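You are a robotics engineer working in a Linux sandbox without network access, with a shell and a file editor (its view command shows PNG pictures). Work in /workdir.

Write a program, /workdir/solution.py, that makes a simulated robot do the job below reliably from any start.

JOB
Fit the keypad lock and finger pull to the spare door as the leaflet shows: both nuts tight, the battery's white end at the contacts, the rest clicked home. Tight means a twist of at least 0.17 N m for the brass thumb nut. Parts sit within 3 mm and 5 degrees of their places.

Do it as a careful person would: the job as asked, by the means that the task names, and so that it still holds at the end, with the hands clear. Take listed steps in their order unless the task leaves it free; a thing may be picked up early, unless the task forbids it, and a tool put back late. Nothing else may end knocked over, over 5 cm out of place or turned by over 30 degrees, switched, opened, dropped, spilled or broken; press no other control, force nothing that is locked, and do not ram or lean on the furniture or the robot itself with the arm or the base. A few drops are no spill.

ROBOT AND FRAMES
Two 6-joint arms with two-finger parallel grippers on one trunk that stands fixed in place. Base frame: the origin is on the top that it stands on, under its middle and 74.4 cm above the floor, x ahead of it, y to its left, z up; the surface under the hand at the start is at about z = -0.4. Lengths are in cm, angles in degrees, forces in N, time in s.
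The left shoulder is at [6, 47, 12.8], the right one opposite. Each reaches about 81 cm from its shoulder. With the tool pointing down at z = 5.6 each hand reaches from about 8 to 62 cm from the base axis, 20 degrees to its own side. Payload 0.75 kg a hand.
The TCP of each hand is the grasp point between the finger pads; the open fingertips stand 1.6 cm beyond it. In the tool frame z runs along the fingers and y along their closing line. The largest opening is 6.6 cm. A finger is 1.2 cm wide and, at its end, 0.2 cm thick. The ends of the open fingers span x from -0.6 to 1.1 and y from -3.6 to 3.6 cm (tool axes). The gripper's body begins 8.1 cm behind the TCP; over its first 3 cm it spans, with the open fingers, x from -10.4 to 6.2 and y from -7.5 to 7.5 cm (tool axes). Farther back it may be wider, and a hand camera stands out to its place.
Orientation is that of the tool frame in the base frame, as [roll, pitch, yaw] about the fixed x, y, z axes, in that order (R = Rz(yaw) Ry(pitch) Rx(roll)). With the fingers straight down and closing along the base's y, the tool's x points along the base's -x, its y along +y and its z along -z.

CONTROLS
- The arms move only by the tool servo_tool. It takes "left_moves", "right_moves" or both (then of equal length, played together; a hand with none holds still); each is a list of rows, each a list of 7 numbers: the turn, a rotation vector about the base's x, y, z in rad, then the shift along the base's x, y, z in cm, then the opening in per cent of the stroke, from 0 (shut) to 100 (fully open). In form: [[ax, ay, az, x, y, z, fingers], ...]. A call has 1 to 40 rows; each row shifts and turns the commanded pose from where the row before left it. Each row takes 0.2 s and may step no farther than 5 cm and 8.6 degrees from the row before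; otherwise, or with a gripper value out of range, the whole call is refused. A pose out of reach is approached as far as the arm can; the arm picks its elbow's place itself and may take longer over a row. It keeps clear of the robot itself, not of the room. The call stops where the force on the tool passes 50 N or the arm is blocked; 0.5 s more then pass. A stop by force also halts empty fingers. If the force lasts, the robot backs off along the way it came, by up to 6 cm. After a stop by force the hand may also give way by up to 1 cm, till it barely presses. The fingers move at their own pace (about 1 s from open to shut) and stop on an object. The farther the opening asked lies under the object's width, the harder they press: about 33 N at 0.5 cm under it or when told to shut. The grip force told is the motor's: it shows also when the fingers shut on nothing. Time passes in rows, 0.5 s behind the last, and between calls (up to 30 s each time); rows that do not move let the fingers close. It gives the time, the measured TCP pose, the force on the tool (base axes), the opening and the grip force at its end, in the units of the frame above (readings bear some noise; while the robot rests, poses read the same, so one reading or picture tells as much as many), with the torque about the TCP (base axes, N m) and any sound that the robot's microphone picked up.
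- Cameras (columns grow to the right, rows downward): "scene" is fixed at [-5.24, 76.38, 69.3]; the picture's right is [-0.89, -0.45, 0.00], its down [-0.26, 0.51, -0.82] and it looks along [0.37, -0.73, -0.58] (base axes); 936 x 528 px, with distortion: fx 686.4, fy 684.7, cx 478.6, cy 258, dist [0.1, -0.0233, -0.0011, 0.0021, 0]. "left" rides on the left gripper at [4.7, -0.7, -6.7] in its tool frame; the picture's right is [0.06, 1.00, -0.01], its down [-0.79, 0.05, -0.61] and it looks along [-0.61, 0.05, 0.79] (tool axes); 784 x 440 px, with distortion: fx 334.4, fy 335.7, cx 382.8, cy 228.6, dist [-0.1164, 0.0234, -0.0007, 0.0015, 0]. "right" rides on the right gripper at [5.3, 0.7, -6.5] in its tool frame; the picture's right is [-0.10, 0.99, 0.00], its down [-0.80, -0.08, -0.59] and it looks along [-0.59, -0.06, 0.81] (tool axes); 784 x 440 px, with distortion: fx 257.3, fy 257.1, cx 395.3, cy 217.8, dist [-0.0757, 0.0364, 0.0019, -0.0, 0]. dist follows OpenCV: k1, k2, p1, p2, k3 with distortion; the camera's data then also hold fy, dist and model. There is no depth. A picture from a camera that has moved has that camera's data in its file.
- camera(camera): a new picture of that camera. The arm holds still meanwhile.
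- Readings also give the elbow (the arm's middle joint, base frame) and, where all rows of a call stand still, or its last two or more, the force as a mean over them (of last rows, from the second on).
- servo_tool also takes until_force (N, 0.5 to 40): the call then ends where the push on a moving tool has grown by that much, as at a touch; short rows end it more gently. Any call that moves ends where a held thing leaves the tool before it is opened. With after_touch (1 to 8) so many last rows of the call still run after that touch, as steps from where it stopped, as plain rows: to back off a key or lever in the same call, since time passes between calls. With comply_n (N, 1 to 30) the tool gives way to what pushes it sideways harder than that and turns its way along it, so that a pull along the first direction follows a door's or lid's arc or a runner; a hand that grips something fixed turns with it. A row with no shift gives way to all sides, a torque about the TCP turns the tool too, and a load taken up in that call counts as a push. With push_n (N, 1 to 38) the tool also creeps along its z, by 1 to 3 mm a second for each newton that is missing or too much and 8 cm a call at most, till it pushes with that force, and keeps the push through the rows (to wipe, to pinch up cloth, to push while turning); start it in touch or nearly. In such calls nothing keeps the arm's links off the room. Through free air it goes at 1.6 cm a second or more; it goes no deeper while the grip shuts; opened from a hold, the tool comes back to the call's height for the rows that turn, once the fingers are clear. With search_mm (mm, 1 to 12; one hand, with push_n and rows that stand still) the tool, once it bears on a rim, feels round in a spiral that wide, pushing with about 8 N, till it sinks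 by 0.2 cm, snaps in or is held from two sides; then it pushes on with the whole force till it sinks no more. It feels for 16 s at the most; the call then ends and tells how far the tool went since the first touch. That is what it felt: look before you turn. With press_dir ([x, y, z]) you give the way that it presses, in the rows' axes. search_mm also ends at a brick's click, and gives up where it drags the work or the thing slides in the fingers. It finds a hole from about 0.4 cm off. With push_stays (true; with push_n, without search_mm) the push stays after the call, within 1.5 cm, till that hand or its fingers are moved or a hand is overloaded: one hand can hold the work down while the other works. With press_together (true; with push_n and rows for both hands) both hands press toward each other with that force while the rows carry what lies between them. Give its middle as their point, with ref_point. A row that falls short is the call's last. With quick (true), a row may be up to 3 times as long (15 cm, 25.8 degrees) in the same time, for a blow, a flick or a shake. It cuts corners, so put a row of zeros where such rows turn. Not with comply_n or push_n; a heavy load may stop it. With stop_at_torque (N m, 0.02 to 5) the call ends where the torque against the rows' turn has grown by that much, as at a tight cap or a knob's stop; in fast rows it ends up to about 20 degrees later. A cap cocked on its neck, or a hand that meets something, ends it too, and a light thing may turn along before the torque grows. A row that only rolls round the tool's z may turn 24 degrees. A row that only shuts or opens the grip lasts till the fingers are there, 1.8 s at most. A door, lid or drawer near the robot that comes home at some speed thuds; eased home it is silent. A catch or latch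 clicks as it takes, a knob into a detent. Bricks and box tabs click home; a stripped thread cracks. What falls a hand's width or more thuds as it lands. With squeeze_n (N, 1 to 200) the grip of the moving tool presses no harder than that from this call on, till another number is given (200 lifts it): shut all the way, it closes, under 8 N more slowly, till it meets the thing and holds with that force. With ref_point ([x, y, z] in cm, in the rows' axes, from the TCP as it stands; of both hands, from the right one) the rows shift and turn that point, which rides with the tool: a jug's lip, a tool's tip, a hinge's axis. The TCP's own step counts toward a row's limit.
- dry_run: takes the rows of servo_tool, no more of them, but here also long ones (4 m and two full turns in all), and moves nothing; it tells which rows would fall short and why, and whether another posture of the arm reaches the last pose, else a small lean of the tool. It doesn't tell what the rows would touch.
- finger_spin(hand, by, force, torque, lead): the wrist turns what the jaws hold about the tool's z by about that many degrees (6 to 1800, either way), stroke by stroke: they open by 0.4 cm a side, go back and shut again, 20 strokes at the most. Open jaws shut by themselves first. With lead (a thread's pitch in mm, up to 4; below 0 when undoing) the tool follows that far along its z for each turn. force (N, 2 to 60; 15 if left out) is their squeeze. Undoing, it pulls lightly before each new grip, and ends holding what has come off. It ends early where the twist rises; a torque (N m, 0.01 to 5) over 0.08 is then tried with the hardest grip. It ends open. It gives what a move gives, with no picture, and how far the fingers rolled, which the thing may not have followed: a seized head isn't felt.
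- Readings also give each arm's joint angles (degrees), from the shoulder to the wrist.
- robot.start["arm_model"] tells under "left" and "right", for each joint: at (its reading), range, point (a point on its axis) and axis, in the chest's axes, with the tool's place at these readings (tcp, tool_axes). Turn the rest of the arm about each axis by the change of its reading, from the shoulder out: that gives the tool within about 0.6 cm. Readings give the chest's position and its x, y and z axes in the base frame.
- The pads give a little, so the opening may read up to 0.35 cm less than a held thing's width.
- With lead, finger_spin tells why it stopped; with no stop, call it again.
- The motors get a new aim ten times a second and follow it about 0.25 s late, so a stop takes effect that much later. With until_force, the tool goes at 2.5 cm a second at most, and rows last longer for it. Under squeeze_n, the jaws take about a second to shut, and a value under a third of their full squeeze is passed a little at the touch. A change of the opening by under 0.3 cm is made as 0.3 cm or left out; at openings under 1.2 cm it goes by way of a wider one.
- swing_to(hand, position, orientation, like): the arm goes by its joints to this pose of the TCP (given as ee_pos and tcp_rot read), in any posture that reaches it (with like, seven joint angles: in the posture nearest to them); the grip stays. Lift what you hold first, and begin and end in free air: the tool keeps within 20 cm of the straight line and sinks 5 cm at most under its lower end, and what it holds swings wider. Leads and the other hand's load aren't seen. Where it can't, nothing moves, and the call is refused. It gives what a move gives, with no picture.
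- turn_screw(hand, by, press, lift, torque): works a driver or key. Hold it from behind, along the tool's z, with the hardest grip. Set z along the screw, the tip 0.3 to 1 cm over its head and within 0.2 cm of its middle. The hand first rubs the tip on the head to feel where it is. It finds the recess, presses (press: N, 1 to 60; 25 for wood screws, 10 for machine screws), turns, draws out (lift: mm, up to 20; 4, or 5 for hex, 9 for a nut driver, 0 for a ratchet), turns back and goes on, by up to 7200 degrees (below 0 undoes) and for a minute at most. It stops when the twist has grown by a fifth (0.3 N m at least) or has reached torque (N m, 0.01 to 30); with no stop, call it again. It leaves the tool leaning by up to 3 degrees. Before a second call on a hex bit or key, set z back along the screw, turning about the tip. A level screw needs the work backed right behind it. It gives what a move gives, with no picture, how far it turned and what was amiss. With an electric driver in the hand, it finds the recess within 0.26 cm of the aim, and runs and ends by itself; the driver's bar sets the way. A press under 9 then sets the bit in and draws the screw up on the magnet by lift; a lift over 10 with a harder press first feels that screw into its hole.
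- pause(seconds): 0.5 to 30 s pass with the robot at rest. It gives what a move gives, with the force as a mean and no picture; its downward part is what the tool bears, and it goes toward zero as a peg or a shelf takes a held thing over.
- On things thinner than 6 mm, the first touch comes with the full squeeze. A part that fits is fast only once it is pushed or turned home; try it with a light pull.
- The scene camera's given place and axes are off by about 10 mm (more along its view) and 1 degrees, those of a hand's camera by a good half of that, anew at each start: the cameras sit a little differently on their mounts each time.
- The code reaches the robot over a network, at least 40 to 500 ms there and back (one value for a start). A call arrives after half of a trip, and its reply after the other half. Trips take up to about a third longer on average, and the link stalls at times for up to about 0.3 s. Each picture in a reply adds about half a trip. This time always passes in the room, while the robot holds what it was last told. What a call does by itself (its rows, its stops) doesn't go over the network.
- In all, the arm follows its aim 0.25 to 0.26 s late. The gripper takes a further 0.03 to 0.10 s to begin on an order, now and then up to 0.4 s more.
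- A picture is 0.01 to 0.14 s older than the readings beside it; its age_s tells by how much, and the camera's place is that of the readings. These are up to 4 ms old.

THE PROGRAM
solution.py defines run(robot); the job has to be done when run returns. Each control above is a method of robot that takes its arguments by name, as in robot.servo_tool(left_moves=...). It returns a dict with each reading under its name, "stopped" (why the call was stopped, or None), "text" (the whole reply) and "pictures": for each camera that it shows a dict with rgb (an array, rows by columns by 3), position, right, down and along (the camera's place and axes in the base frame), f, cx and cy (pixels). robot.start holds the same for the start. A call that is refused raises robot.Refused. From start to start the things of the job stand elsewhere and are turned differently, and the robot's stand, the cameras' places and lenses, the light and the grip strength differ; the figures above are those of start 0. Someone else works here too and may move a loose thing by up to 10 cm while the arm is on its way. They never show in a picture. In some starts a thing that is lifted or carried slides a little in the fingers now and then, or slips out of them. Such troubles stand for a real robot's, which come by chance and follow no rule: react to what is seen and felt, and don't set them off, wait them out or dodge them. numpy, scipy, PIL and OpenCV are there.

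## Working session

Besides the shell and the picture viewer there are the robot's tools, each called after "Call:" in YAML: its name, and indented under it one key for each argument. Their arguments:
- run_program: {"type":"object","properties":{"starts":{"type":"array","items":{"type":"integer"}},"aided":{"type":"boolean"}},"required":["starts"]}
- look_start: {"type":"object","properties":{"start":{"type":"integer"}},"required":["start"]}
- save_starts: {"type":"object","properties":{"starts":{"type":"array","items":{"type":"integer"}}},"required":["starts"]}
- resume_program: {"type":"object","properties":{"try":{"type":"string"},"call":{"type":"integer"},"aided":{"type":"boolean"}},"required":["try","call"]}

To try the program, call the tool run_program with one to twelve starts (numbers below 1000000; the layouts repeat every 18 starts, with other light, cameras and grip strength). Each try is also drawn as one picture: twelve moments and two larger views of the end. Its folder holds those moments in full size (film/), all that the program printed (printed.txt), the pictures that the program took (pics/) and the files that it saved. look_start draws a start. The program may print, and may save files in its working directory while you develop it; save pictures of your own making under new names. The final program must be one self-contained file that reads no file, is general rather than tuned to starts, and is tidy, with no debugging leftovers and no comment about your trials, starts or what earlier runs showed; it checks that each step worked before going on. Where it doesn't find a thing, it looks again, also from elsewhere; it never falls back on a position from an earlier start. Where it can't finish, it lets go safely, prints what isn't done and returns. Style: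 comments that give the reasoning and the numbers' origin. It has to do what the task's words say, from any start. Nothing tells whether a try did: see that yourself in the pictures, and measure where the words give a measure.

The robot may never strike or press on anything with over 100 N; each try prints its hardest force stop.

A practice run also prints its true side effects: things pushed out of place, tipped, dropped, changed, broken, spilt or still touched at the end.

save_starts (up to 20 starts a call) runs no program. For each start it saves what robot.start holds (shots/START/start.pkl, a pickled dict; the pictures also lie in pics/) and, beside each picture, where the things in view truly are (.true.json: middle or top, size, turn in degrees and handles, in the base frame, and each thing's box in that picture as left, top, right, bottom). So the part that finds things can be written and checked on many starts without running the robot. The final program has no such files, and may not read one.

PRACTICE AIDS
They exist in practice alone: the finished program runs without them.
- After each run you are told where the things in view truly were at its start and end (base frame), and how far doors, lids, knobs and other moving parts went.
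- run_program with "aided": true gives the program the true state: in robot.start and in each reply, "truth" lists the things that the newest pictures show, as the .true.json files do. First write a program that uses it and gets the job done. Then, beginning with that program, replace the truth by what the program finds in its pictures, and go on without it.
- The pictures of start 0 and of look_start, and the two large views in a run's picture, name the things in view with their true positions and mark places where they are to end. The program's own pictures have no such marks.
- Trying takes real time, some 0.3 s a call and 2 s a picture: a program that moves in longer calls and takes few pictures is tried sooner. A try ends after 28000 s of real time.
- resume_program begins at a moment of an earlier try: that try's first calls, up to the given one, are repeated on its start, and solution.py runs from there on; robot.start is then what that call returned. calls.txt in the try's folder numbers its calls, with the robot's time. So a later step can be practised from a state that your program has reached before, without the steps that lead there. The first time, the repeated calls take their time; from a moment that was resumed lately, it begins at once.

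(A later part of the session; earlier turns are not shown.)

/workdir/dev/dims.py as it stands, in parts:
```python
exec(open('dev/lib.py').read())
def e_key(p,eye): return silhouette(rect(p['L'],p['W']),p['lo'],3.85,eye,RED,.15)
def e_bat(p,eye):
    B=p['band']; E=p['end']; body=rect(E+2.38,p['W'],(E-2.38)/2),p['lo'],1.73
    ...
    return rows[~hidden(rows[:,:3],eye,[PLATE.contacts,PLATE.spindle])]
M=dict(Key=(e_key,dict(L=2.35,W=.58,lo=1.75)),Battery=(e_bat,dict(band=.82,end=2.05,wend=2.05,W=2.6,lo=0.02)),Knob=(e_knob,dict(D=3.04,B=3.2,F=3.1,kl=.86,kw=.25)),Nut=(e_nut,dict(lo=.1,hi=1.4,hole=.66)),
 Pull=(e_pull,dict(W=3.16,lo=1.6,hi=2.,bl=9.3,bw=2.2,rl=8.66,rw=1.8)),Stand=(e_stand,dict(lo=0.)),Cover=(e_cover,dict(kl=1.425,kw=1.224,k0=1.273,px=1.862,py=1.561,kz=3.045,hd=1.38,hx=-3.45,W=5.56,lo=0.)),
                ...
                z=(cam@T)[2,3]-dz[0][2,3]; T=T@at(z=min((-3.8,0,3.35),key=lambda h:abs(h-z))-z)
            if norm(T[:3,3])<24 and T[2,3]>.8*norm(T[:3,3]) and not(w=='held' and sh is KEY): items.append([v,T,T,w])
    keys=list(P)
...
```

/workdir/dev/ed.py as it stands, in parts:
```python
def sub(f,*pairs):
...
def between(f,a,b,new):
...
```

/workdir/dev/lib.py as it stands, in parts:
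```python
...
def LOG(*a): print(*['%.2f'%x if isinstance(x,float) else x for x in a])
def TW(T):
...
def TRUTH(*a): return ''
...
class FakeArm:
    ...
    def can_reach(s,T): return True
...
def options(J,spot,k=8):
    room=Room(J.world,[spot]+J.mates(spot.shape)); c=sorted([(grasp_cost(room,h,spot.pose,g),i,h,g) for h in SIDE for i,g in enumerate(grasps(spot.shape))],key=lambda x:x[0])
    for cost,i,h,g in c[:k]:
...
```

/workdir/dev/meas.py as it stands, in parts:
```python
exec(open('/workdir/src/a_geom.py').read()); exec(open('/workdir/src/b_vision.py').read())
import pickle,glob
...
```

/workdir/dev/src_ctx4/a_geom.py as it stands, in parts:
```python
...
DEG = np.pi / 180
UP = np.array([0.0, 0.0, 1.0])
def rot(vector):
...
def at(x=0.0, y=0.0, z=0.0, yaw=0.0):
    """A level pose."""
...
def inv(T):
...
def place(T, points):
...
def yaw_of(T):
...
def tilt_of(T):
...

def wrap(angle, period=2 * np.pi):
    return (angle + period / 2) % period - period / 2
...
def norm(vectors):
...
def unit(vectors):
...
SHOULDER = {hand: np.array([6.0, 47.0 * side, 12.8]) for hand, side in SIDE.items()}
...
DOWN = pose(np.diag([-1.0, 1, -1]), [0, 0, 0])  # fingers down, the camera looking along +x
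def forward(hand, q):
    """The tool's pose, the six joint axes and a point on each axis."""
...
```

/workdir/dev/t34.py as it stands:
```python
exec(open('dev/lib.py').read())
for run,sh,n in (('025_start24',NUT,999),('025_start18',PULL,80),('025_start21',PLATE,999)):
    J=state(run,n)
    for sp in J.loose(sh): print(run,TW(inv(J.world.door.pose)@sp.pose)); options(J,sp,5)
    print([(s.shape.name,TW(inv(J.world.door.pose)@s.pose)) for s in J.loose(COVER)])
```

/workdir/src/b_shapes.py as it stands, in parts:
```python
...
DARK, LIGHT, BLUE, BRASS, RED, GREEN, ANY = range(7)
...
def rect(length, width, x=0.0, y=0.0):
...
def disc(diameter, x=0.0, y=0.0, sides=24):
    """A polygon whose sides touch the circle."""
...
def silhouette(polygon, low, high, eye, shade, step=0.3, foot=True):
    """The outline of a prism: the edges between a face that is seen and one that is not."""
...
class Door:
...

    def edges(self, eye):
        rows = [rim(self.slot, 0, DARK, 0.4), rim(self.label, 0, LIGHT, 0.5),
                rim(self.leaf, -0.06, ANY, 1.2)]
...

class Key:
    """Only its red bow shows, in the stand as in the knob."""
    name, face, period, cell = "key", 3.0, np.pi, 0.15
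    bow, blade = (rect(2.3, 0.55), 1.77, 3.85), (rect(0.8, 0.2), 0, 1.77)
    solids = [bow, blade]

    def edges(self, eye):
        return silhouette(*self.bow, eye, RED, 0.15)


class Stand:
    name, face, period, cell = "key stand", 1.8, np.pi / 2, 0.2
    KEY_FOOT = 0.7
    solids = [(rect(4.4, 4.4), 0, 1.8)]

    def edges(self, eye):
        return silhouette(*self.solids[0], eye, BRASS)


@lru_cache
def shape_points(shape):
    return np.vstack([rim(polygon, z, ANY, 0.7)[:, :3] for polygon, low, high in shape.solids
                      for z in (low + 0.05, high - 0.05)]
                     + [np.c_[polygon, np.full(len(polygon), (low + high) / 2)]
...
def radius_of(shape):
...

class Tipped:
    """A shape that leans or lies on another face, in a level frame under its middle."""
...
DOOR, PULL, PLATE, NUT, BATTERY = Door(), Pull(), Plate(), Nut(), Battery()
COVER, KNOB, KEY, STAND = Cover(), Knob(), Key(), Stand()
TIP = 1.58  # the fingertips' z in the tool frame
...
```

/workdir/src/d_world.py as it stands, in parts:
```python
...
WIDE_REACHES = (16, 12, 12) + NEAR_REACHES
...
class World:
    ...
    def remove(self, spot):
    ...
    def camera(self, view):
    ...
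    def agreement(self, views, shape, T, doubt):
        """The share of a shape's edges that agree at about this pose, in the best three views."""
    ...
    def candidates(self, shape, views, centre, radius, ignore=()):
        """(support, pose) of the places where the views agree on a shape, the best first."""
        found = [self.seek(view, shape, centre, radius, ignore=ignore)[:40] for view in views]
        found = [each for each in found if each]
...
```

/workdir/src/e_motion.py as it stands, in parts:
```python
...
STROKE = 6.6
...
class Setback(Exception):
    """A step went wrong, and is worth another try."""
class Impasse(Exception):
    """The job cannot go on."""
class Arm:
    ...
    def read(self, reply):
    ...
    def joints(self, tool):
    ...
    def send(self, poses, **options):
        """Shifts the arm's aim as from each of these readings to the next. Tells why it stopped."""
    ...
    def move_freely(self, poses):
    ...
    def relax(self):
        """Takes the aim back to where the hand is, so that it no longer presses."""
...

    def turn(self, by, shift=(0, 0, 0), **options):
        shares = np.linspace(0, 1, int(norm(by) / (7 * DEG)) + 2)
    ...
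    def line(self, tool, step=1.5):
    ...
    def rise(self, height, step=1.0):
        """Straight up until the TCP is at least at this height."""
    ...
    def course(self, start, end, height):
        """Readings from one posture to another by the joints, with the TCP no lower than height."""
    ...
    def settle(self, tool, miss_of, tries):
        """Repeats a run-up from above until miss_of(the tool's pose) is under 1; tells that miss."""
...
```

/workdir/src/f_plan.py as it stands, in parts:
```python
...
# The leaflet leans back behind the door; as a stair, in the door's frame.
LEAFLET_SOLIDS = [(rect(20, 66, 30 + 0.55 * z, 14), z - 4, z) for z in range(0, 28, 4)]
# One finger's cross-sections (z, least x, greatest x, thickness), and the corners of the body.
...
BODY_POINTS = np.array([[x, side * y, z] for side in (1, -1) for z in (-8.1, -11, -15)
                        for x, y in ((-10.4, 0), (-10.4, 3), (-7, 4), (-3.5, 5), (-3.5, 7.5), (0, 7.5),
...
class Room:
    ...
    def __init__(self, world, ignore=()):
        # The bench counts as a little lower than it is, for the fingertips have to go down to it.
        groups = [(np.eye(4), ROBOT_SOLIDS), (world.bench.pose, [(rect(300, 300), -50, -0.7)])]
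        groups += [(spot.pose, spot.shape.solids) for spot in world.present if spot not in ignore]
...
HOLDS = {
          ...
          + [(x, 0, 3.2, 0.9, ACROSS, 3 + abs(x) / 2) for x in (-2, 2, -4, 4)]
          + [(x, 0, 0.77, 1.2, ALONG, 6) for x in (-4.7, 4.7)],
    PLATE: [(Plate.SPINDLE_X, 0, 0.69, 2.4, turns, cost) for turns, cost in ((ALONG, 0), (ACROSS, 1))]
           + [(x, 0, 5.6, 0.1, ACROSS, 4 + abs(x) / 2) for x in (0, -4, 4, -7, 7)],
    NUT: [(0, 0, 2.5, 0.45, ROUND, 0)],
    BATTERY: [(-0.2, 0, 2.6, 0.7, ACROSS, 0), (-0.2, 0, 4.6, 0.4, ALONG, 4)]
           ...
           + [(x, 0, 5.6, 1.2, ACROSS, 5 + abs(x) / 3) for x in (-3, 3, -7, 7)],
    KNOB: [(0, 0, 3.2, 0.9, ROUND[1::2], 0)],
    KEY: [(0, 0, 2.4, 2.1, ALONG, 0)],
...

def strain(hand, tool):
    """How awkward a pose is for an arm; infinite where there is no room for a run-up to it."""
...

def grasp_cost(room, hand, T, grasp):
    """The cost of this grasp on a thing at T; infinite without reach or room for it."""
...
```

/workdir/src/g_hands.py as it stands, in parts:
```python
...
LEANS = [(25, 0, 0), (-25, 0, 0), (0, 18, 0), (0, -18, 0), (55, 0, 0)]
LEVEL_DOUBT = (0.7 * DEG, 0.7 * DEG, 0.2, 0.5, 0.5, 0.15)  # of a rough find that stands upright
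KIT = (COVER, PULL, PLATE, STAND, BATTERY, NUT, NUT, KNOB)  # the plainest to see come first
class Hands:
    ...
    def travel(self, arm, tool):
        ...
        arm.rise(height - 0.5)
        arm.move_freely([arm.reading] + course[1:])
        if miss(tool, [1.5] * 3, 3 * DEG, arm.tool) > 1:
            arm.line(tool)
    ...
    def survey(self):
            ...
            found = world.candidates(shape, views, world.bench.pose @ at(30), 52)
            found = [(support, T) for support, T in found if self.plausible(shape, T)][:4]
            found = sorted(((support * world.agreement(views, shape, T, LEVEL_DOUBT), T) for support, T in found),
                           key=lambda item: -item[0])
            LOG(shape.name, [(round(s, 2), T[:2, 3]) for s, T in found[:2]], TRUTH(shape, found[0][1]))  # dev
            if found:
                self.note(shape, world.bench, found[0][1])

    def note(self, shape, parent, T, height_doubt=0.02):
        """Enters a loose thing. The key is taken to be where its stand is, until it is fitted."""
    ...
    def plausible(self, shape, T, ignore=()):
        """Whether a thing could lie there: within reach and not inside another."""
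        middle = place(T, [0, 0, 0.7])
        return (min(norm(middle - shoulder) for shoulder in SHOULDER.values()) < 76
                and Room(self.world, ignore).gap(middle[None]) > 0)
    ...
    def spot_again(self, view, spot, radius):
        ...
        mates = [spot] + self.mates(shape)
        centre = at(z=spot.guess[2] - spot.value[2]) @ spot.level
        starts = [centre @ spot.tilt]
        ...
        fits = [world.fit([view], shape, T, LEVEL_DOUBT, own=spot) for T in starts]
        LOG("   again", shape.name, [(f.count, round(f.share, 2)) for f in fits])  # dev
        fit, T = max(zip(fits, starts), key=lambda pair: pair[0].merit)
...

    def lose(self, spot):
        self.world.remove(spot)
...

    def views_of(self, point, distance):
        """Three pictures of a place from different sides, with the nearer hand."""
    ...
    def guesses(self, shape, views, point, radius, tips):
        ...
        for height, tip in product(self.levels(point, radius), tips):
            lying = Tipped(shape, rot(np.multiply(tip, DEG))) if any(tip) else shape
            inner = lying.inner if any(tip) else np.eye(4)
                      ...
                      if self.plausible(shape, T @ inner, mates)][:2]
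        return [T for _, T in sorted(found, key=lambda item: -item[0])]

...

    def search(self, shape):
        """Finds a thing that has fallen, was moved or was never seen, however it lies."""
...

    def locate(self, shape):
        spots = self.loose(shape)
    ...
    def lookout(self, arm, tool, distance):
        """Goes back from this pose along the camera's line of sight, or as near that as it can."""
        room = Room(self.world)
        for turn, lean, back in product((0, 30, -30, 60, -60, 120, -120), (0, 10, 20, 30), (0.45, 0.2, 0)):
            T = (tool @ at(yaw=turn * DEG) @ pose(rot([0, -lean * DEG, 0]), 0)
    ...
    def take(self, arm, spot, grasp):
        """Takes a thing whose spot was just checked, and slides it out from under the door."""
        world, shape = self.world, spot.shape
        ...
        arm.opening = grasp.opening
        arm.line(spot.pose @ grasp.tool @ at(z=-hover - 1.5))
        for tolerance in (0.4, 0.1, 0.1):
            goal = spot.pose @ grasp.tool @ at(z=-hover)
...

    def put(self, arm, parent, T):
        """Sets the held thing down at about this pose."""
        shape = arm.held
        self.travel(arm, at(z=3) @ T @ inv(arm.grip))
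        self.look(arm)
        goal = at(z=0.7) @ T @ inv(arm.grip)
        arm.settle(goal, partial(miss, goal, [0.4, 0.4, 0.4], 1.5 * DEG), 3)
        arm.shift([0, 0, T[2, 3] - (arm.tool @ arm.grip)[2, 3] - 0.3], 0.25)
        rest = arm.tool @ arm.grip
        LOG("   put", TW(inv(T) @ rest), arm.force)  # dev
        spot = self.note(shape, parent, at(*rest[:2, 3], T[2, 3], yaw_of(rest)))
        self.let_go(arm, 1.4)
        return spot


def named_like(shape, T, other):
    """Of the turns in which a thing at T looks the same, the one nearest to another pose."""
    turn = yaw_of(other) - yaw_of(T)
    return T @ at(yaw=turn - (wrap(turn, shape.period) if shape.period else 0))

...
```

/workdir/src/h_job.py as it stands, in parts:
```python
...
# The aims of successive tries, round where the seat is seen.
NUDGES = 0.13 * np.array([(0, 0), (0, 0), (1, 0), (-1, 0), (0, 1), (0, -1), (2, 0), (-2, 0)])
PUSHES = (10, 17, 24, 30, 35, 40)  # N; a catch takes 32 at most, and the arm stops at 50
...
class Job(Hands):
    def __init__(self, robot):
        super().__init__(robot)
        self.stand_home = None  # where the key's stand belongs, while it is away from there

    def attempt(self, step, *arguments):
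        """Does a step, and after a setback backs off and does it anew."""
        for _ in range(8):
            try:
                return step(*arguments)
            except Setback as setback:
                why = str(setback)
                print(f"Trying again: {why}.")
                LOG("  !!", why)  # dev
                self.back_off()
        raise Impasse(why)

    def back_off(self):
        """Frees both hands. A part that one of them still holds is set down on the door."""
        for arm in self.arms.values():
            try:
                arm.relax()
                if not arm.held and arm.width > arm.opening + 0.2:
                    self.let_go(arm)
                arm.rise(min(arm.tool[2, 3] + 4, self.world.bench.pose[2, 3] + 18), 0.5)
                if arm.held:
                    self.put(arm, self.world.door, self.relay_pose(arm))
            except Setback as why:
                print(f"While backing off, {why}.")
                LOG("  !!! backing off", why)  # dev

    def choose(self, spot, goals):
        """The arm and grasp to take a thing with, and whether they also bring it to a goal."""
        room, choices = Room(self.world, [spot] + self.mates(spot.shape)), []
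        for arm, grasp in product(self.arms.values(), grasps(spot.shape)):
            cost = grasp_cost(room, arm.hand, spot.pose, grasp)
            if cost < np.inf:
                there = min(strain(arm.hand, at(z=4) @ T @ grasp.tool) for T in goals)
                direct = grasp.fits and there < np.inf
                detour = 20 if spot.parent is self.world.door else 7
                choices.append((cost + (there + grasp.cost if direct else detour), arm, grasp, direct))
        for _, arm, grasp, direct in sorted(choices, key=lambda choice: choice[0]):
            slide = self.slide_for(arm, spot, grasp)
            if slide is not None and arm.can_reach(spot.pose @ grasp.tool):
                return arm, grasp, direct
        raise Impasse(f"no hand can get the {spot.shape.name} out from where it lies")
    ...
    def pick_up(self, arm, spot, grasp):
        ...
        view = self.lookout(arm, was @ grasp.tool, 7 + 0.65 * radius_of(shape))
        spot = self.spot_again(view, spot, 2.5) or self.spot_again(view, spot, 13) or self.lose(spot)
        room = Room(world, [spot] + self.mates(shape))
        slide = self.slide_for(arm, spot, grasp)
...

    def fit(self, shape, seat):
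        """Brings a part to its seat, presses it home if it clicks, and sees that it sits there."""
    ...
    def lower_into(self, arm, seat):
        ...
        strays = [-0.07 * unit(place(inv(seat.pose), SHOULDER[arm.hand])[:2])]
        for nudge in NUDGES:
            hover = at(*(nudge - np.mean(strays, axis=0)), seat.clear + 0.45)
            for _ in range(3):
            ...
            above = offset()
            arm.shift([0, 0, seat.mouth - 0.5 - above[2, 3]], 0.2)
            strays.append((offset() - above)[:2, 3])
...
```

View /workdir/dev/m.jpg

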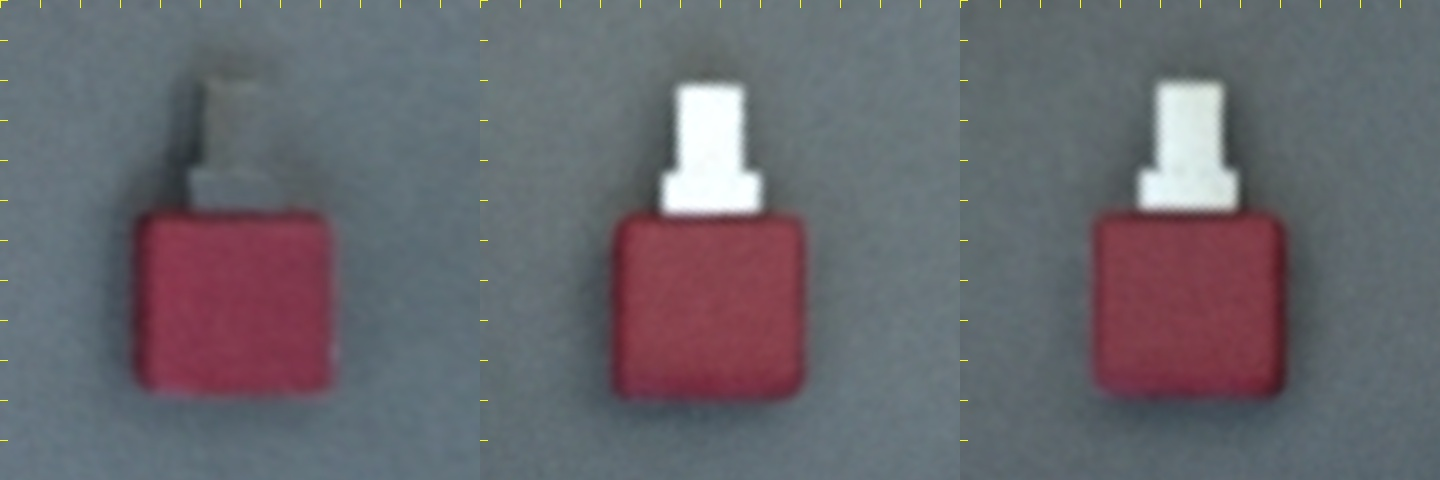

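```bash
cd /workdir && python - <<'E'
exec(open('dev/ed.py').read())
between('b_shapes.py','class Key:','class Stand:','''class Key:
    """The red bow is a thin core, padded all round; the blade shows only from the side."""
    name, face, period, cell = "key", 3.0, np.pi, 0.15
    PADDING = 0.25
    core = (rect(1.9, 0.1), 1.92, 3.62)
    corners = np.array([[0.95 * x, 0, 2.77 + 0.85 * z, 0.707 * x, 0, -0.707 * z, x, 0, z, RED, 0.1, 1]
                        for x in (-1, 1) for z in (-1, 1)])
    solids = [(rect(2.4, 0.6), 1.67, 3.87), (rect(0.8, 0.2), 0, 1.67)]
    blade = np.vstack([line([-0.41, 0, 0], [0.41, 0, 0], -UP, ANY, 0.2)]
                      + [line([x, 0, low], [x, 0, high], [x, 0, 0], ANY, 0.2)
                         for half, low, high in ((0.41, 0, 1.1), (0.62, 1.1, 1.6)) for x in (-half, half)])

    def edges(self, eye):
        front = np.r_[0, np.sign(eye[1]), np.zeros(10)]
        rows = np.vstack([silhouette(*self.core, eye, RED, 0.15), self.corners])
        outward = unit(np.cross(rows[:, 3:6], rows[:, :3] - eye))
        rows[:, 6:9] = outward * np.sign((outward * rows[:, 6:9]).sum(1))[:, None]
        rows[:, :3] += self.PADDING * rows[:, 6:9]
        return np.vstack([rows, self.blade + 0.1 * front]) if abs(eye[1]) > eye[2] - 2 else rows


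''')
between('b_shapes.py','class Tipped:','    def edges(self, eye):\n        rows = self.shape','''def resting(shape, rotation):
    """The pose of a shape that is turned like this and rests on the origin."""
    points = shape_points(shape) @ rotation.T
    return pose(rotation, 0.03 * UP - points.min(0) - np.ptp(points, axis=0) * [0.5, 0.5, 0])


class Tipped:
    """A shape that leans or lies on another face, in a level frame under its middle."""
    period = 2 * np.pi

    def __init__(self, shape, rotation):
        size = np.ptp(shape_points(shape) @ rotation.T, axis=0)
        self.shape, self.inner = shape, resting(shape, rotation)
        self.solids = [(rect(*size[:2]), 0, size[2])]
        self.face, self.cell = 0.6 * size[2], shape.cell

''')
sub('a_geom.py','''def wrap(angle''','''def levelled(T):
    return at(*T[:3, 3], yaw_of(T))


def wrap(angle''')
sub('d_world.py','''        """(support, pose) of the places where the views agree on a shape, the best first."""
''','''        """(support, pose) where the views agree on a shape that lies as at centre; the best first."""
        if tilt_of(centre) > DEG:
            tipped = Tipped(shape, centre[:3, :3])
            found = self.candidates(tipped, views, centre @ inv(tipped.inner), radius, ignore)
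            return [(support, T @ tipped.inner) for support, T in found]
''')
sub('f_plan.py','rect(20, 66, 30 + 0.55 * z, 14)','rect(20, 65, 30 + 0.55 * z, 15.5)',
'''        # The bench counts as a little lower than it is, for the fingertips have to go down to it.
''','','-50, -0.7)','-50, 0)',
'''    NUT: [(0, 0, 2.5, 0.45, ROUND, 0)],''','''    NUT: [(0, 0, 2.5, 0.45, ROUND, 0), (0, 0, 2.5, 0.9, ROUND, 4)],''',
'''    KNOB: [(0, 0, 3.2, 0.9, ROUND[1::2], 0)],''','''    KNOB: [(0, 0, 3.2, 0.9, ROUND[1::2], 0), (0, 0, 3.2, 1.7, ROUND[1::2], 4)],''',
'''
          + [(x, 0, 0.77, 1.2, ALONG, 6) for x in (-4.7, 4.7)],''',',')
between('f_plan.py','@lru_cache\ndef grasps','def strain','''def holding(x, y, tips, turn, lean):
    """The tool's pose for a hold. It leans about a point 0.6 cm up the pads."""
    tilt = pose(rot([0, -lean * DEG, 0]), 0) @ DOWN @ at(-PAD_X, 0, 0.6 - TIP)
    lowest = place(tilt, [[-0.15, 0, TIP], [0.9, 0, TIP]])[:, 2].min()
    return at(x, y, tips - lowest, turn * DEG) @ tilt


@lru_cache
def upright_grasps(shape):
    """Leaning the tool lengthens its reach and clears edges; a narrow opening gets into corners."""
    return [Grasp(holding(x, y, tips, turn, lean), width, min(width + spare, STROKE) if width else 0,
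                  cost < MOVE_ONLY and abs(lean) <= 24, cost + abs(lean) / 5 + narrow**2)
            for x, y, width, tips, turns, cost in HOLDS[shape] for turn in turns
            for lean in (0, 12, -12, 24, -24, 36) for narrow, spare in enumerate((1.6, 0.9, 0.5))
            if width or lean == narrow == 0]


def grasps(shape, T):
    """The grasps of a thing at T.

    One that has fallen over is taken at a slant toward its foot: the hand then turns it up by
    leaning the other way. A plain hold from above only serves to move it where there is room.
    """
    if tilt_of(T) < 50 * DEG:
        return upright_grasps(shape)
    foot = -T[:2, 2] if tilt_of(T) < 135 * DEG else T[:2, 1]
    turns = (0,) if tilt_of(T) < 135 * DEG else SQUARE if shape in (NUT, KNOB) else ACROSS
    points = shape_points(shape)
    if shape in (KEY, PLATE):  # by the bow, and by the plate proper
        points = points[(points[:, 2] > 1.7) == (shape is KEY)]
    out = []
    for frame in (at(yaw=np.arctan2(foot[1], foot[0]) + turn * DEG) for turn in turns):
        body = place(inv(frame) @ T, points)
        size = np.ptp(body, axis=0)
        x, y, z = body.min(0) + size / 2
        if size[1] < STROKE - 0.5:
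            width, tips = size[1], z - min(0.8, size[2] / 2 + 0.1)
            ways = ((0, 40, 0), (0, 33, 2), (180, -33, 2), (0, 0, 12), (180, 0, 12))
        else:
            width, tips, ways = size[0], z + size[2] / 2 - 1.5, ((90, 0, 0), (270, 0, 0))
        out += [Grasp(inv(T) @ frame @ holding(x, y, tips, turn, lean), width, min(width + spare, STROKE),
                      shape is KEY and lean != 0, cost + (spare < 1))
                for turn, lean, cost in ways for spare in (1.6, 0.8) if width < STROKE]
    return out


''')
between('f_plan.py','def grasp_cost',None,'''def off_floor(points, floor):
    """The points, with those near the surface raised, so that it does not count as in the way."""
    return np.c_[points[:, :2], np.maximum(points[:, 2], floor + 0.75)]


def grasp_cost(room, hand, shape, T, grasp):
    """The cost of this grasp on a thing at T; infinite without reach or room for it."""
    tool = T @ grasp.tool
    cost = grasp.cost + max(strain(hand, tool), strain(hand, tool @ at(z=-3)))
    if cost == np.inf:
        return cost
    fingers = off_floor(place(tool, hand_points(grasp.opening)), underside(shape, T))
    gap = min(room.gap(fingers), room.gap(place(tool, BODY_POINTS)) - 0.7)
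    return cost + 6 * max(0, 0.7 - gap) + 40 * max(0, 0.15 - gap) if gap > -0.1 else np.inf


def way_out(room, hand, shape, T, grasp):
    """The moves by which a thing has to slide before it can be lifted; None if it cannot."""
    points, floor = place(T, shape_points(shape)), underside(shape, T)
    grown = points + np.c_[unit(points[:, :2] - T[:2, 3]) * 0.3, 0 * points[:, 0]]
    column = np.vstack([grown + lift * UP for lift in (0.75, 1.8, 3)])
    if room.gap(column) > 0.2 and grasp.width:
        return []

    def moved(heading, turn, distance):
        shift = T[:2, 3] + distance * np.array([np.cos(heading * DEG), np.sin(heading * DEG)])
        return at(*shift, 0, turn * distance * DEG) @ at(*-T[:2, 3])

    def can_lift(move):
        return grasp.width or any(grasp_cost(room, hand, shape, move @ T, other) < 4
                                  for other in grasps(shape, T) if other.fits)

    # The spindle and the contacts may rest against the door's edge, and the pull fills the gap
    # under it: so only what is lower than that gap, or well higher, has to keep clear.
    sliding = off_floor(np.vstack([points[abs(points[:, 2] - floor - 2.1) > 0.26],
                                   place(T @ grasp.tool, hand_points(grasp.width))]), floor)
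    least = min(room.gap(sliding) - 0.03, 0.25)
    for turns in [(0,), (3, -3, 6, -6)][:2 if grasp.width else 1]:  # degrees for each cm
        ways = list(product(ROUND, turns))
        for distance in range(1, 16):
            moves = {way: moved(*way, distance) for way in ways}
            ways = [way for way, move in moves.items() if room.gap(place(move, sliding)) > least
                    and strain(hand, move @ T @ grasp.tool) < np.inf]
            for gap, way in sorted(((room.gap(place(moves[way], column)), way) for way in ways), reverse=True):
                if gap > 0.7 and can_lift(moves[way]):
                    return [moved(*way, part) for part in np.arange(0.5, distance + 0.6, 0.5)]
    return None
''')
sub('b_shapes.py','def resting(','''def underside(shape, T):
    return place(T, shape_points(shape))[:, 2].min()


def resting(''',"0.03 * UP - points.min(0)","-points.min(0)","for z in (low + 0.05, high - 0.05)]","for z in (low, high - 0.05)]")

# ---- hands
sub('g_hands.py','''        arm.move_freely([arm.reading] + course[1:])
''','''        # At the end of its reach the arm may stop a little short; the last line makes up for that.
        if arm.send([arm.reading] + course[1:]) and norm((arm.tool - tool)[:2, 3]) > 5:
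            raise Setback(f"the {arm.hand} arm was stopped on its way")
        arm.aim = arm.reading
''')
between('g_hands.py','''            found = [(support, T) for support, T in found if self.plausible(shape, T)][:4]''','    def note(self','''            found = [(support, T) for support, T in found if self.plausible(shape, T)][:4]
            found = [(support, world.agreement(views, shape, T, rough(T)), T) for support, T in found]
            _, share, T = max(found, key=lambda item: item[0] * item[1], default=(0, 0, None))
            LOG(shape.name, share, T[:2, 3], TRUTH(shape, T))  # dev
            if share > 0.65:
                self.note(shape, world.bench, T)

''')
between('g_hands.py','LEVEL_DOUBT = ','KIT = (','')
between('g_hands.py','        centre = at(z=spot.guess[2]','        LOG("   again"','''        centre = at(z=spot.guess[2] - spot.value[2]) @ spot.pose
        starts = [centre] + [named_like(shape, T, centre)
                             for _, T in world.candidates(shape, [view], centre, radius, mates)[:4]
                             if self.plausible(shape, T, mates)]
        fits = [world.fit([view], shape, T, rough(T), own=spot) for T in starts]
''')
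between('g_hands.py','    def lose(self','    def views_of','''    def lose(self, spot, why="is no longer where it was"):
        self.world.remove(spot)
        self.world.lost[spot.shape] = spot.pose
        raise Setback(f"the {spot.shape.name} {why}")

''')
sub('g_hands.py','''        middle = place(T, [0, 0, 0.7])
''','''        middle = place(T, [0, 0, 2.7 if shape is KEY else 0.7])
''')
between('g_hands.py','''            lying = Tipped(shape''','''        return [T for _, T in sorted(found''','''            foot = Stand.KEY_FOOT if shape is KEY and not any(tip) else 0
            centre = at(*point[:2], height + foot) @ resting(shape, rot(np.multiply(tip, DEG)))
            each = self.world.candidates(shape, views, centre, radius, mates)
            found += [(support, T) for support, T in each[:8] if self.plausible(shape, T, mates)][:2]
''')
between('g_hands.py','    def search(self','    def locate','''    def examine(self, shape, point):
        """Looks closely round a point. Gives the likeliest pose of the thing, and how well it fits."""
        world, mates = self.world, self.mates(shape)
        views, found = self.views_of(point, 9 + 0.7 * radius_of(shape)), [(0, None)]
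        for start in self.guesses(shape, views, point, 7, FACES + LEANS)[:16]:
            fit = world.fit(views, shape, start, [0.15] * 3 + [0.7] * 3, WIDE_REACHES[:-2])
            T = world.camera(views[0]) @ fit.pose
            lying = self.settled(shape, T)
            if self.plausible(shape, T, mates) and abs(Room(world).gap(place(lying, shape_points(shape)))) < 0.75:
                found.append((world.agreement(views, shape, T, [DEG] * 3 + [0.15] * 3), lying))
        LOG("   search", shape.name, point, sorted({(round(s * 100), round(tilt_of(T) / DEG)) for s, T in found[1:]})[::-1][:6])  # dev
        return max(found, key=lambda item: item[0])

    def settled(self, shape, T):
        """A thing that is seen nearly flat on one of its faces, or nearly on a surface, is just so."""
        face = max([*T[:3, :3].T, *-T[:3, :3].T], key=lambda axis: axis[2])
        if face[2] > np.cos(5 * DEG):
            T = pose(rot(np.cross(face, UP)) @ T[:3, :3], T[:3, 3])
        drop = min((level - underside(shape, T) for level in self.levels(T[:3, 3], 9)), key=abs)
        return at(z=drop) @ T if abs(drop) < 0.45 else T

    def search(self, shape):
        """Finds a thing that has fallen, was moved or was never seen, however it lies."""
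        world = self.world
        for point in self.leads(shape, world.lost.get(shape)):
            share, T = self.examine(shape, point)
            if share > 0.55 and norm(T[:2, 3] - point[:2]) > 4:
                share, T = self.examine(shape, T[:3, 3])
            if share > 0.68:
                LOG("   found", T[:3, 3], TRUTH(shape, T))  # dev
                world.lost.pop(shape, None)
                on_door = underside(shape, T) > world.door.pose[2, 3] - 2.5
                return self.note(shape, world.door if on_door else world.bench, T, 0.1)
        raise Impasse(f"the {shape.name} was not found")

''')
sub('g_hands.py','''        room = Room(self.world)
        for turn, lean, back in product(''','''        room, tool = Room(self.world), levelled(tool @ DOWN) @ DOWN
        for turn, lean, back in product(''',
'''        arm.line(spot.pose @ grasp.tool @ at(z=-hover - 1.5))
''','''        self.travel(arm, spot.pose @ grasp.tool @ at(z=-hover - 1.5))
''','''                self.lose(spot)
            world.record''','''                raise Setback(f"the {shape.name} is not under the hand")
            world.record''','"""Takes a thing whose spot was just checked, and slides it out from under the door."""','"""Takes hold of a thing whose spot was just checked."""',
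'''def named_like(''','''def rough(T):
    """The doubt, in a thing's own axes, of a first find: sure are only its height and its tilt."""
    axes = abs(T[:3, :3].T)
    return np.r_[axes @ [0.5 * DEG, 0.5 * DEG, 0.2], axes @ [0.4, 0.4, 0.15]]


def named_like(''')
between('g_hands.py','    def put(self','def rough(','''    def put(self, arm, parent, T):
        """Sets the held thing down at about this pose. From a slant it topples, and is sought anew."""
        shape = arm.held
        self.travel(arm, at(z=3) @ T @ inv(arm.grip))
        self.look(arm)
        goal = at(z=0.7) @ T @ inv(arm.grip)
        arm.settle(goal, partial(miss, goal, [0.4, 0.4, 0.4], 1.5 * DEG), 3)
        arm.sink((arm.tool @ arm.grip)[2, 3] - T[2, 3], 0.15)
        rest = arm.tool @ arm.grip
        LOG("   put", TW(inv(T) @ rest), tilt_of(T) / DEG, arm.force)  # dev
        if tilt_of(T) < 5 * DEG:
            self.note(shape, parent, at(*rest[:2, 3], T[2, 3], yaw_of(rest)))
        else:
            self.world.lost[shape] = rest
        arm.relax()
        self.let_go(arm, 1.4 if abs(arm.tool[2, 1]) < 0.3 else 0.5)


''')
sub('e_motion.py','''    def turn(self, by''','''    def sink(self, free, more):
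        """Goes down by a distance that is free, and then by up to so much more, as long as it can.

        Resting on something, it ends pressing with about 10 N: its aim is then 0.4 cm under it.
        """
        end = self.reading[2, 3] - free - more
        self.shift([0, 0, -free - 0.2], 0.2)
        for _ in range(16):
            if self.reading[2, 3] < end or self.reading[2, 3] - self.aim[2, 3] > 0.42:
                break
            self.shift([0, 0, -0.2], 0.15)

    def turn(self, by''')

# ---- job
between('h_job.py','    def attempt','    def fit(self','''    def attempt(self, step, *arguments):
        """Does a step, and after a setback backs off and does it anew."""
        for tries in range(8):
            try:
                return step(*arguments)
            except Setback as setback:
                why = str(setback)
                print(f"Trying again: {why}.")
                LOG("  !!", why)  # dev
                self.back_off(keep=tries % 2 == 0)
        raise Impasse(why)

    def back_off(self, keep=False):
        """Lifts both hands clear. A part that is not to be kept in hand is set down on the door."""
        for arm in self.arms.values():
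            try:
                arm.relax()
                if not arm.held and arm.width > arm.opening + 0.2:
                    self.let_go(arm)
                arm.rise(min(arm.tool[2, 3] + 4, self.world.bench.pose[2, 3] + 18), 0.5)
                if arm.held and not keep:
                    self.put(arm, self.world.door, self.relay_pose(arm))
            except Setback as why:
                print(f"While backing off, {why}.")
                LOG("  !!! backing off", why)  # dev

    def choose(self, spot, goals):
        """The arm and grasp to take a thing with, and whether they also bring it to a goal."""
        room, choices = Room(self.world, [spot] + self.mates(spot.shape)), []
        for arm, grasp in product(self.arms.values(), grasps(spot.shape, spot.pose)):
            cost = grasp_cost(room, arm.hand, spot.shape, spot.pose, grasp)
            if cost < np.inf:
                there = min(strain(arm.hand, at(z=4) @ T @ grasp.tool) for T in goals)
                direct = grasp.fits and there < np.inf
                detour = 20 if spot.parent is self.world.door else 7
                choices.append((cost + (there + grasp.cost if direct else detour), arm, grasp, direct))
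        for _, arm, grasp, direct in sorted(choices, key=lambda choice: choice[0])[:60]:
            slide = self.slide_for(arm, spot, grasp)
            if slide is not None and arm.can_reach(spot.pose @ grasp.tool):
                return arm, grasp, direct
        self.lose(spot, "cannot be got from where it lies")

    def slide_for(self, arm, spot, grasp):
        """The way out from under the door; if need be, one that nudges other parts of the kit."""
        if spot.parent is self.world.door or spot.shape is KEY and tilt_of(spot.pose) < 1:
            return []
        for nudged in ([], self.loose(NUT, KNOB, BATTERY), self.loose(NUT, KNOB, BATTERY, COVER, PLATE)):
            room = Room(self.world, [spot] + self.mates(spot.shape) + nudged)
            slide = way_out(room, arm.hand, spot.shape, spot.pose, grasp)
            if slide is not None:
                return slide
        return None

    def relay_pose(self, arm):
        """A free place on the door that both arms reach, with the held thing as upright as may be."""
        world, room, shape, choices = self.world, Room(self.world), arm.held, []
        hanging = DOWN @ arm.grip
        axis = unit(np.cross(hanging[:3, 2], UP))
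        for turn in np.linspace((tilt_of(hanging) + 15 * DEG) % (90 * DEG) - 15 * DEG, 0, 20):
            lying = resting(shape, rot(axis * turn) @ hanging[:3, :3])
            if place(lying @ inv(arm.grip), BODY_POINTS)[:, 2].min() > 1:
                break
        if abs(axis[0]) > 0.9 and abs(tilt_of(hanging) - 90 * DEG) < 35 * DEG:
            lying = resting(shape, rot(axis * 55 * DEG) @ hanging[:3, :3])  # a long thing, sideways
        points = place(lying, shape_points(shape))
        for x, y, turn in product((-14, -12, -10), range(-16, 10, 2), range(0, 360, 30)):
            local = at(x, y, 0, turn * DEG)
            T = world.door.pose @ local @ lying
            cost = strain(arm.hand, at(z=3) @ T @ inv(arm.grip))
            cost += max(norm(T[:2, 3] - shoulder[:2]) for shoulder in SHOULDER.values()) / 2
            cost += 2 * T[0, 2] * (T[2, 2] < 0.5)  # a fallen thing's foot should point away
            if cost < np.inf and place(local, points)[:, 0].min() > -16.5 + 2.5 * (T[2, 2] < 0.99):
                choices.append((cost, T))
        around = np.vstack([points * [1.3, 1.3, 1] + 0.15 * UP, np.c_[disc(8), np.full(24, 0.15)],
                            off_floor(place(lying @ inv(arm.grip), BODY_POINTS) - 2 * UP, 0)])
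        for _, T in sorted(choices, key=lambda choice: choice[0]):
            if room.gap(place(T @ inv(lying), around)) > 0.1:
                return T
        raise Impasse("there is no free place on the door")

    def fetch(self, shape, goals):
        """Ends with the thing lifted, in a hand that can bring it to one of these poses."""
        for arm in self.arms.values():
            if arm.held is shape and self.direct:
                return arm
            if arm.held:
                self.put(arm, self.world.door, self.relay_pose(arm))
        for _ in range(8):
            spot = self.locate(shape)
            arm, grasp, self.direct = self.choose(spot, goals)
            LOG(" fetch", shape.name, arm.hand, self.direct, spot.pose[:3, 3], TW(grasp.tool @ DOWN))  # dev
            if shape is KEY and not self.direct and tilt_of(spot.pose) < 1:
                # The key cannot stand by itself, so it changes hands together with its stand.
                spot = self.locate(STAND)
                arm, grasp, _ = self.choose(spot, [self.world.door.pose @ at(-12)])
            if self.pick_up(arm, spot, grasp):
                if self.direct:
                    return arm
                self.put(arm, self.world.door, self.relay_pose(arm))
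        raise Setback(f"the {shape.name} could not be brought within reach")

    def pick_up(self, arm, spot, grasp):
        """Lifts a thing. False if it turns out to lie otherwise, or was only dragged clear."""
        world, shape, was = self.world, spot.shape, spot.pose
        self.make_way_for(arm)
        arm.opening = STROKE
        view = self.lookout(arm, was @ grasp.tool, 7 + 0.65 * radius_of(shape))
        spot = self.spot_again(view, spot, 2.5) or self.spot_again(view, spot, 13) or self.lose(spot)
        room = Room(world, [spot] + self.mates(shape))
        slide = self.slide_for(arm, spot, grasp)
        if (miss(was, [1.5] * 3, 15 * DEG, spot.pose) > 1 or slide is None
                or grasp_cost(room, arm.hand, shape, spot.pose, grasp)
                > grasp_cost(room, arm.hand, shape, was, grasp) + 3):
            return False
        self.take(arm, spot, grasp)
        if shape is STAND and self.stand_home is None:
            self.stand_home = spot.level
        if slide:
            start = arm.tool
            arm.send([arm.reading] + [forward(arm.hand, arm.joints(move @ start))[0] for move in slide])
            LOG("   slid", len(slide) / 2, TW(inv(slide[-1] @ start) @ arm.tool), arm.force)  # dev
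            if not grasp.width or norm((slide[-1] @ start - arm.tool)[:3, 3]) > 1.2:
                dragged = arm.tool @ inv(start) @ spot.pose
                self.note(shape, spot.parent, at(*dragged[:2, 3], was[2, 3], yaw_of(dragged)) @ spot.tilt)
                arm.relax()
                self.let_go(arm, grasp.opening - arm.width)
                return False
        arm.rise(arm.tool[2, 3] + 2, 0.5)
        return True

''')
sub('h_job.py','''while it is away from there
''','''while it is away from there
        self.direct = False  # whether the latest grasp is one in which the thing can be fitted
''','''[(0, 0), (0, 0), (1, 0), (-1, 0), (0, 1), (0, -1), (2, 0), (-2, 0)]''','''[(0, 0), (0, 0), (1, 0), (-1, 0), (0, 1), (0, -1), (0, 0), (2, 0), (-2, 0)]''',
'''        for nudge in NUDGES:
''','''        # Heights are seen to 0.3 cm only. So a part that stops half way counts as in only once
        # another try has shown the mouth to be well higher.
        deep = seat.rest + 0.3 * (seat.mouth - seat.rest) + 0.15 * bool(seat.thumb)
        for nudge in NUDGES:
''')
between('h_job.py','''            arm.shift([0, 0, seat.mouth - 0.5 - above''','''                return
            arm.relax()''','''            arm.sink(above[2, 3] - seat.mouth, seat.mouth - seat.rest + 0.1)
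            strays.append(np.clip((offset() - above)[:2, 3], -0.15, 0.15))
            self.look(arm)
            height = offset()[2, 3]
            LOG("   down", TW(offset()), arm.force, TRUTH(arm.held, arm.tool @ arm.grip))  # dev
            deep = np.clip(height - 0.35, deep, seat.mouth - 0.1)
            if "snap" in self.world.heard or height < deep and norm(offset()[:2, 3]) < 0.45:
''')
E
sed -i 's/grasp_cost(room,h,spot.pose,g)/grasp_cost(room,h,spot.shape,spot.pose,g)/; s/grasps(spot.shape))/grasps(spot.shape,spot.pose))/; s/,.slide.,J.slide_for(J.arms\[h\],spot,g))/,(lambda s:s and TW(inv(spot.pose)@s[-1]@spot.pose))(J.slide_for(J.arms[h],spot,g)))/' dev/lib.py
sed -i 's/options(J,sp,5)/options(J,sp,2)/; $d' dev/t34.py; time python dev/t34.py
python - <<'E'
s=open('/workdir/dev/dims.py').read()
i=s.index('def e_key'); j=s.index('\n',i)
s=s[:i]+'''def e_key(p,eye):
    k=Key(); k.PADDING=p['r']; r=p['r']; lo=p['lo']+r; hi=3.87-r; L=p['L']-2*r; k.core=(rect(L,max(p['W']-2*r,.01)),lo,hi); k.corners=Key.corners.copy(); k.corners[:,0]=np.sign(k.corners[:,0])*L/2; k.corners[:,2]=np.where(k.corners[:,2]>2.7,hi,lo); return k.edges(eye)'''+s[j:]
s=s.replace("dict(L=2.35,W=.58,lo=1.75)","dict(L=2.4,W=.6,lo=1.67,r=.22)").replace(" and not(w=='held' and sh is KEY)","")
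open('/workdir/dev/dims.py','w').write(s)
E
for r in 025_start22 025_start25 025_start26; do python dev/dims.py $r Key | tail -1; done
```

```text
025_start24 [-29.29 -16.01  -3.79] r[0.  0.  7.5]
  0.0 right [0.   0.15 2.03] r[ 0.  0. 90.] w 2.5 o 4.1 []
  0.0 right [-0.04  0.14  2.03] r[  0.   0. 105.] w 2.5 o 4.1 []
025_start24 [-17.01 -25.39  -3.79] r[0.  0.  7.5]
  15.6 right [-0.04 -0.04  2.18] r[  4.7 -11.4  44.8] w 2.5 o 3.4 []
  15.6 right [-0.04 -0.04  2.63] r[  4.7 -11.4  44.8] w 2.5 o 3.0 []
025_start18 [ 23.48 -27.97  -3.8 ] r[  0.    0.  -37.3]
  9.4 right [-0.54 -1.24  2.5 ] r[-37.4   0.  176.1] w 0.68 o 2.3 []
  10.4 right [-0.54 -1.24  2.5 ] r[-37.4   0.  176.1] w 0.68 o 1.6 []
025_start21 [-1.87 14.05 -3.82] r[  0.    0.  -20.5]
  3.4 left [-3.41 -0.15  3.98] r[ -0.  -0. -90.] w 0.69 o 2.3 [-0.44  4.48  0.  ] r[ 0.  0. 27.]
  4.2 left [-3.41 -0.15  3.98] r[ -0.  -0. -90.] w 0.69 o 1.6 [-0.44  4.48  0.  ] r[ 0.  0. 27.]
Key 24 / 28 L=2.392(0.010) W=0.597(0.333) lo=1.451(0.025) r=0.294(0.008) share 1.00 {'held': array([ 0.04,  0.04, 18.  ]), 'door': array([-0.06,  0.  ,  2.  ]), 'bench': array([0.04, 0.06, 4.  ])}
Key 10 / 10 L=2.385(0.014) W=0.603(0.031) lo=1.553(0.019) r=0.282(0.031) share 0.97 {'held': array([0.1 , 0.05, 3.  ]), 'door': array([0.06, 0.03, 2.  ]), 'bench': array([0.07, 0.12, 5.  ])}
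Key 11 / 11 L=2.398(0.009) W=0.570(0.026) lo=1.468(0.025) r=0.281(0.021) share 1.00 {'held': array([0.02, 0.01, 3.  ]), 'door': array([0.  , 0.04, 5.  ]), 'bench': array([0.14, 0.1 , 3.  ])}
real	0m3.189s
user	0m2.417s
sys	0m0.600s
```

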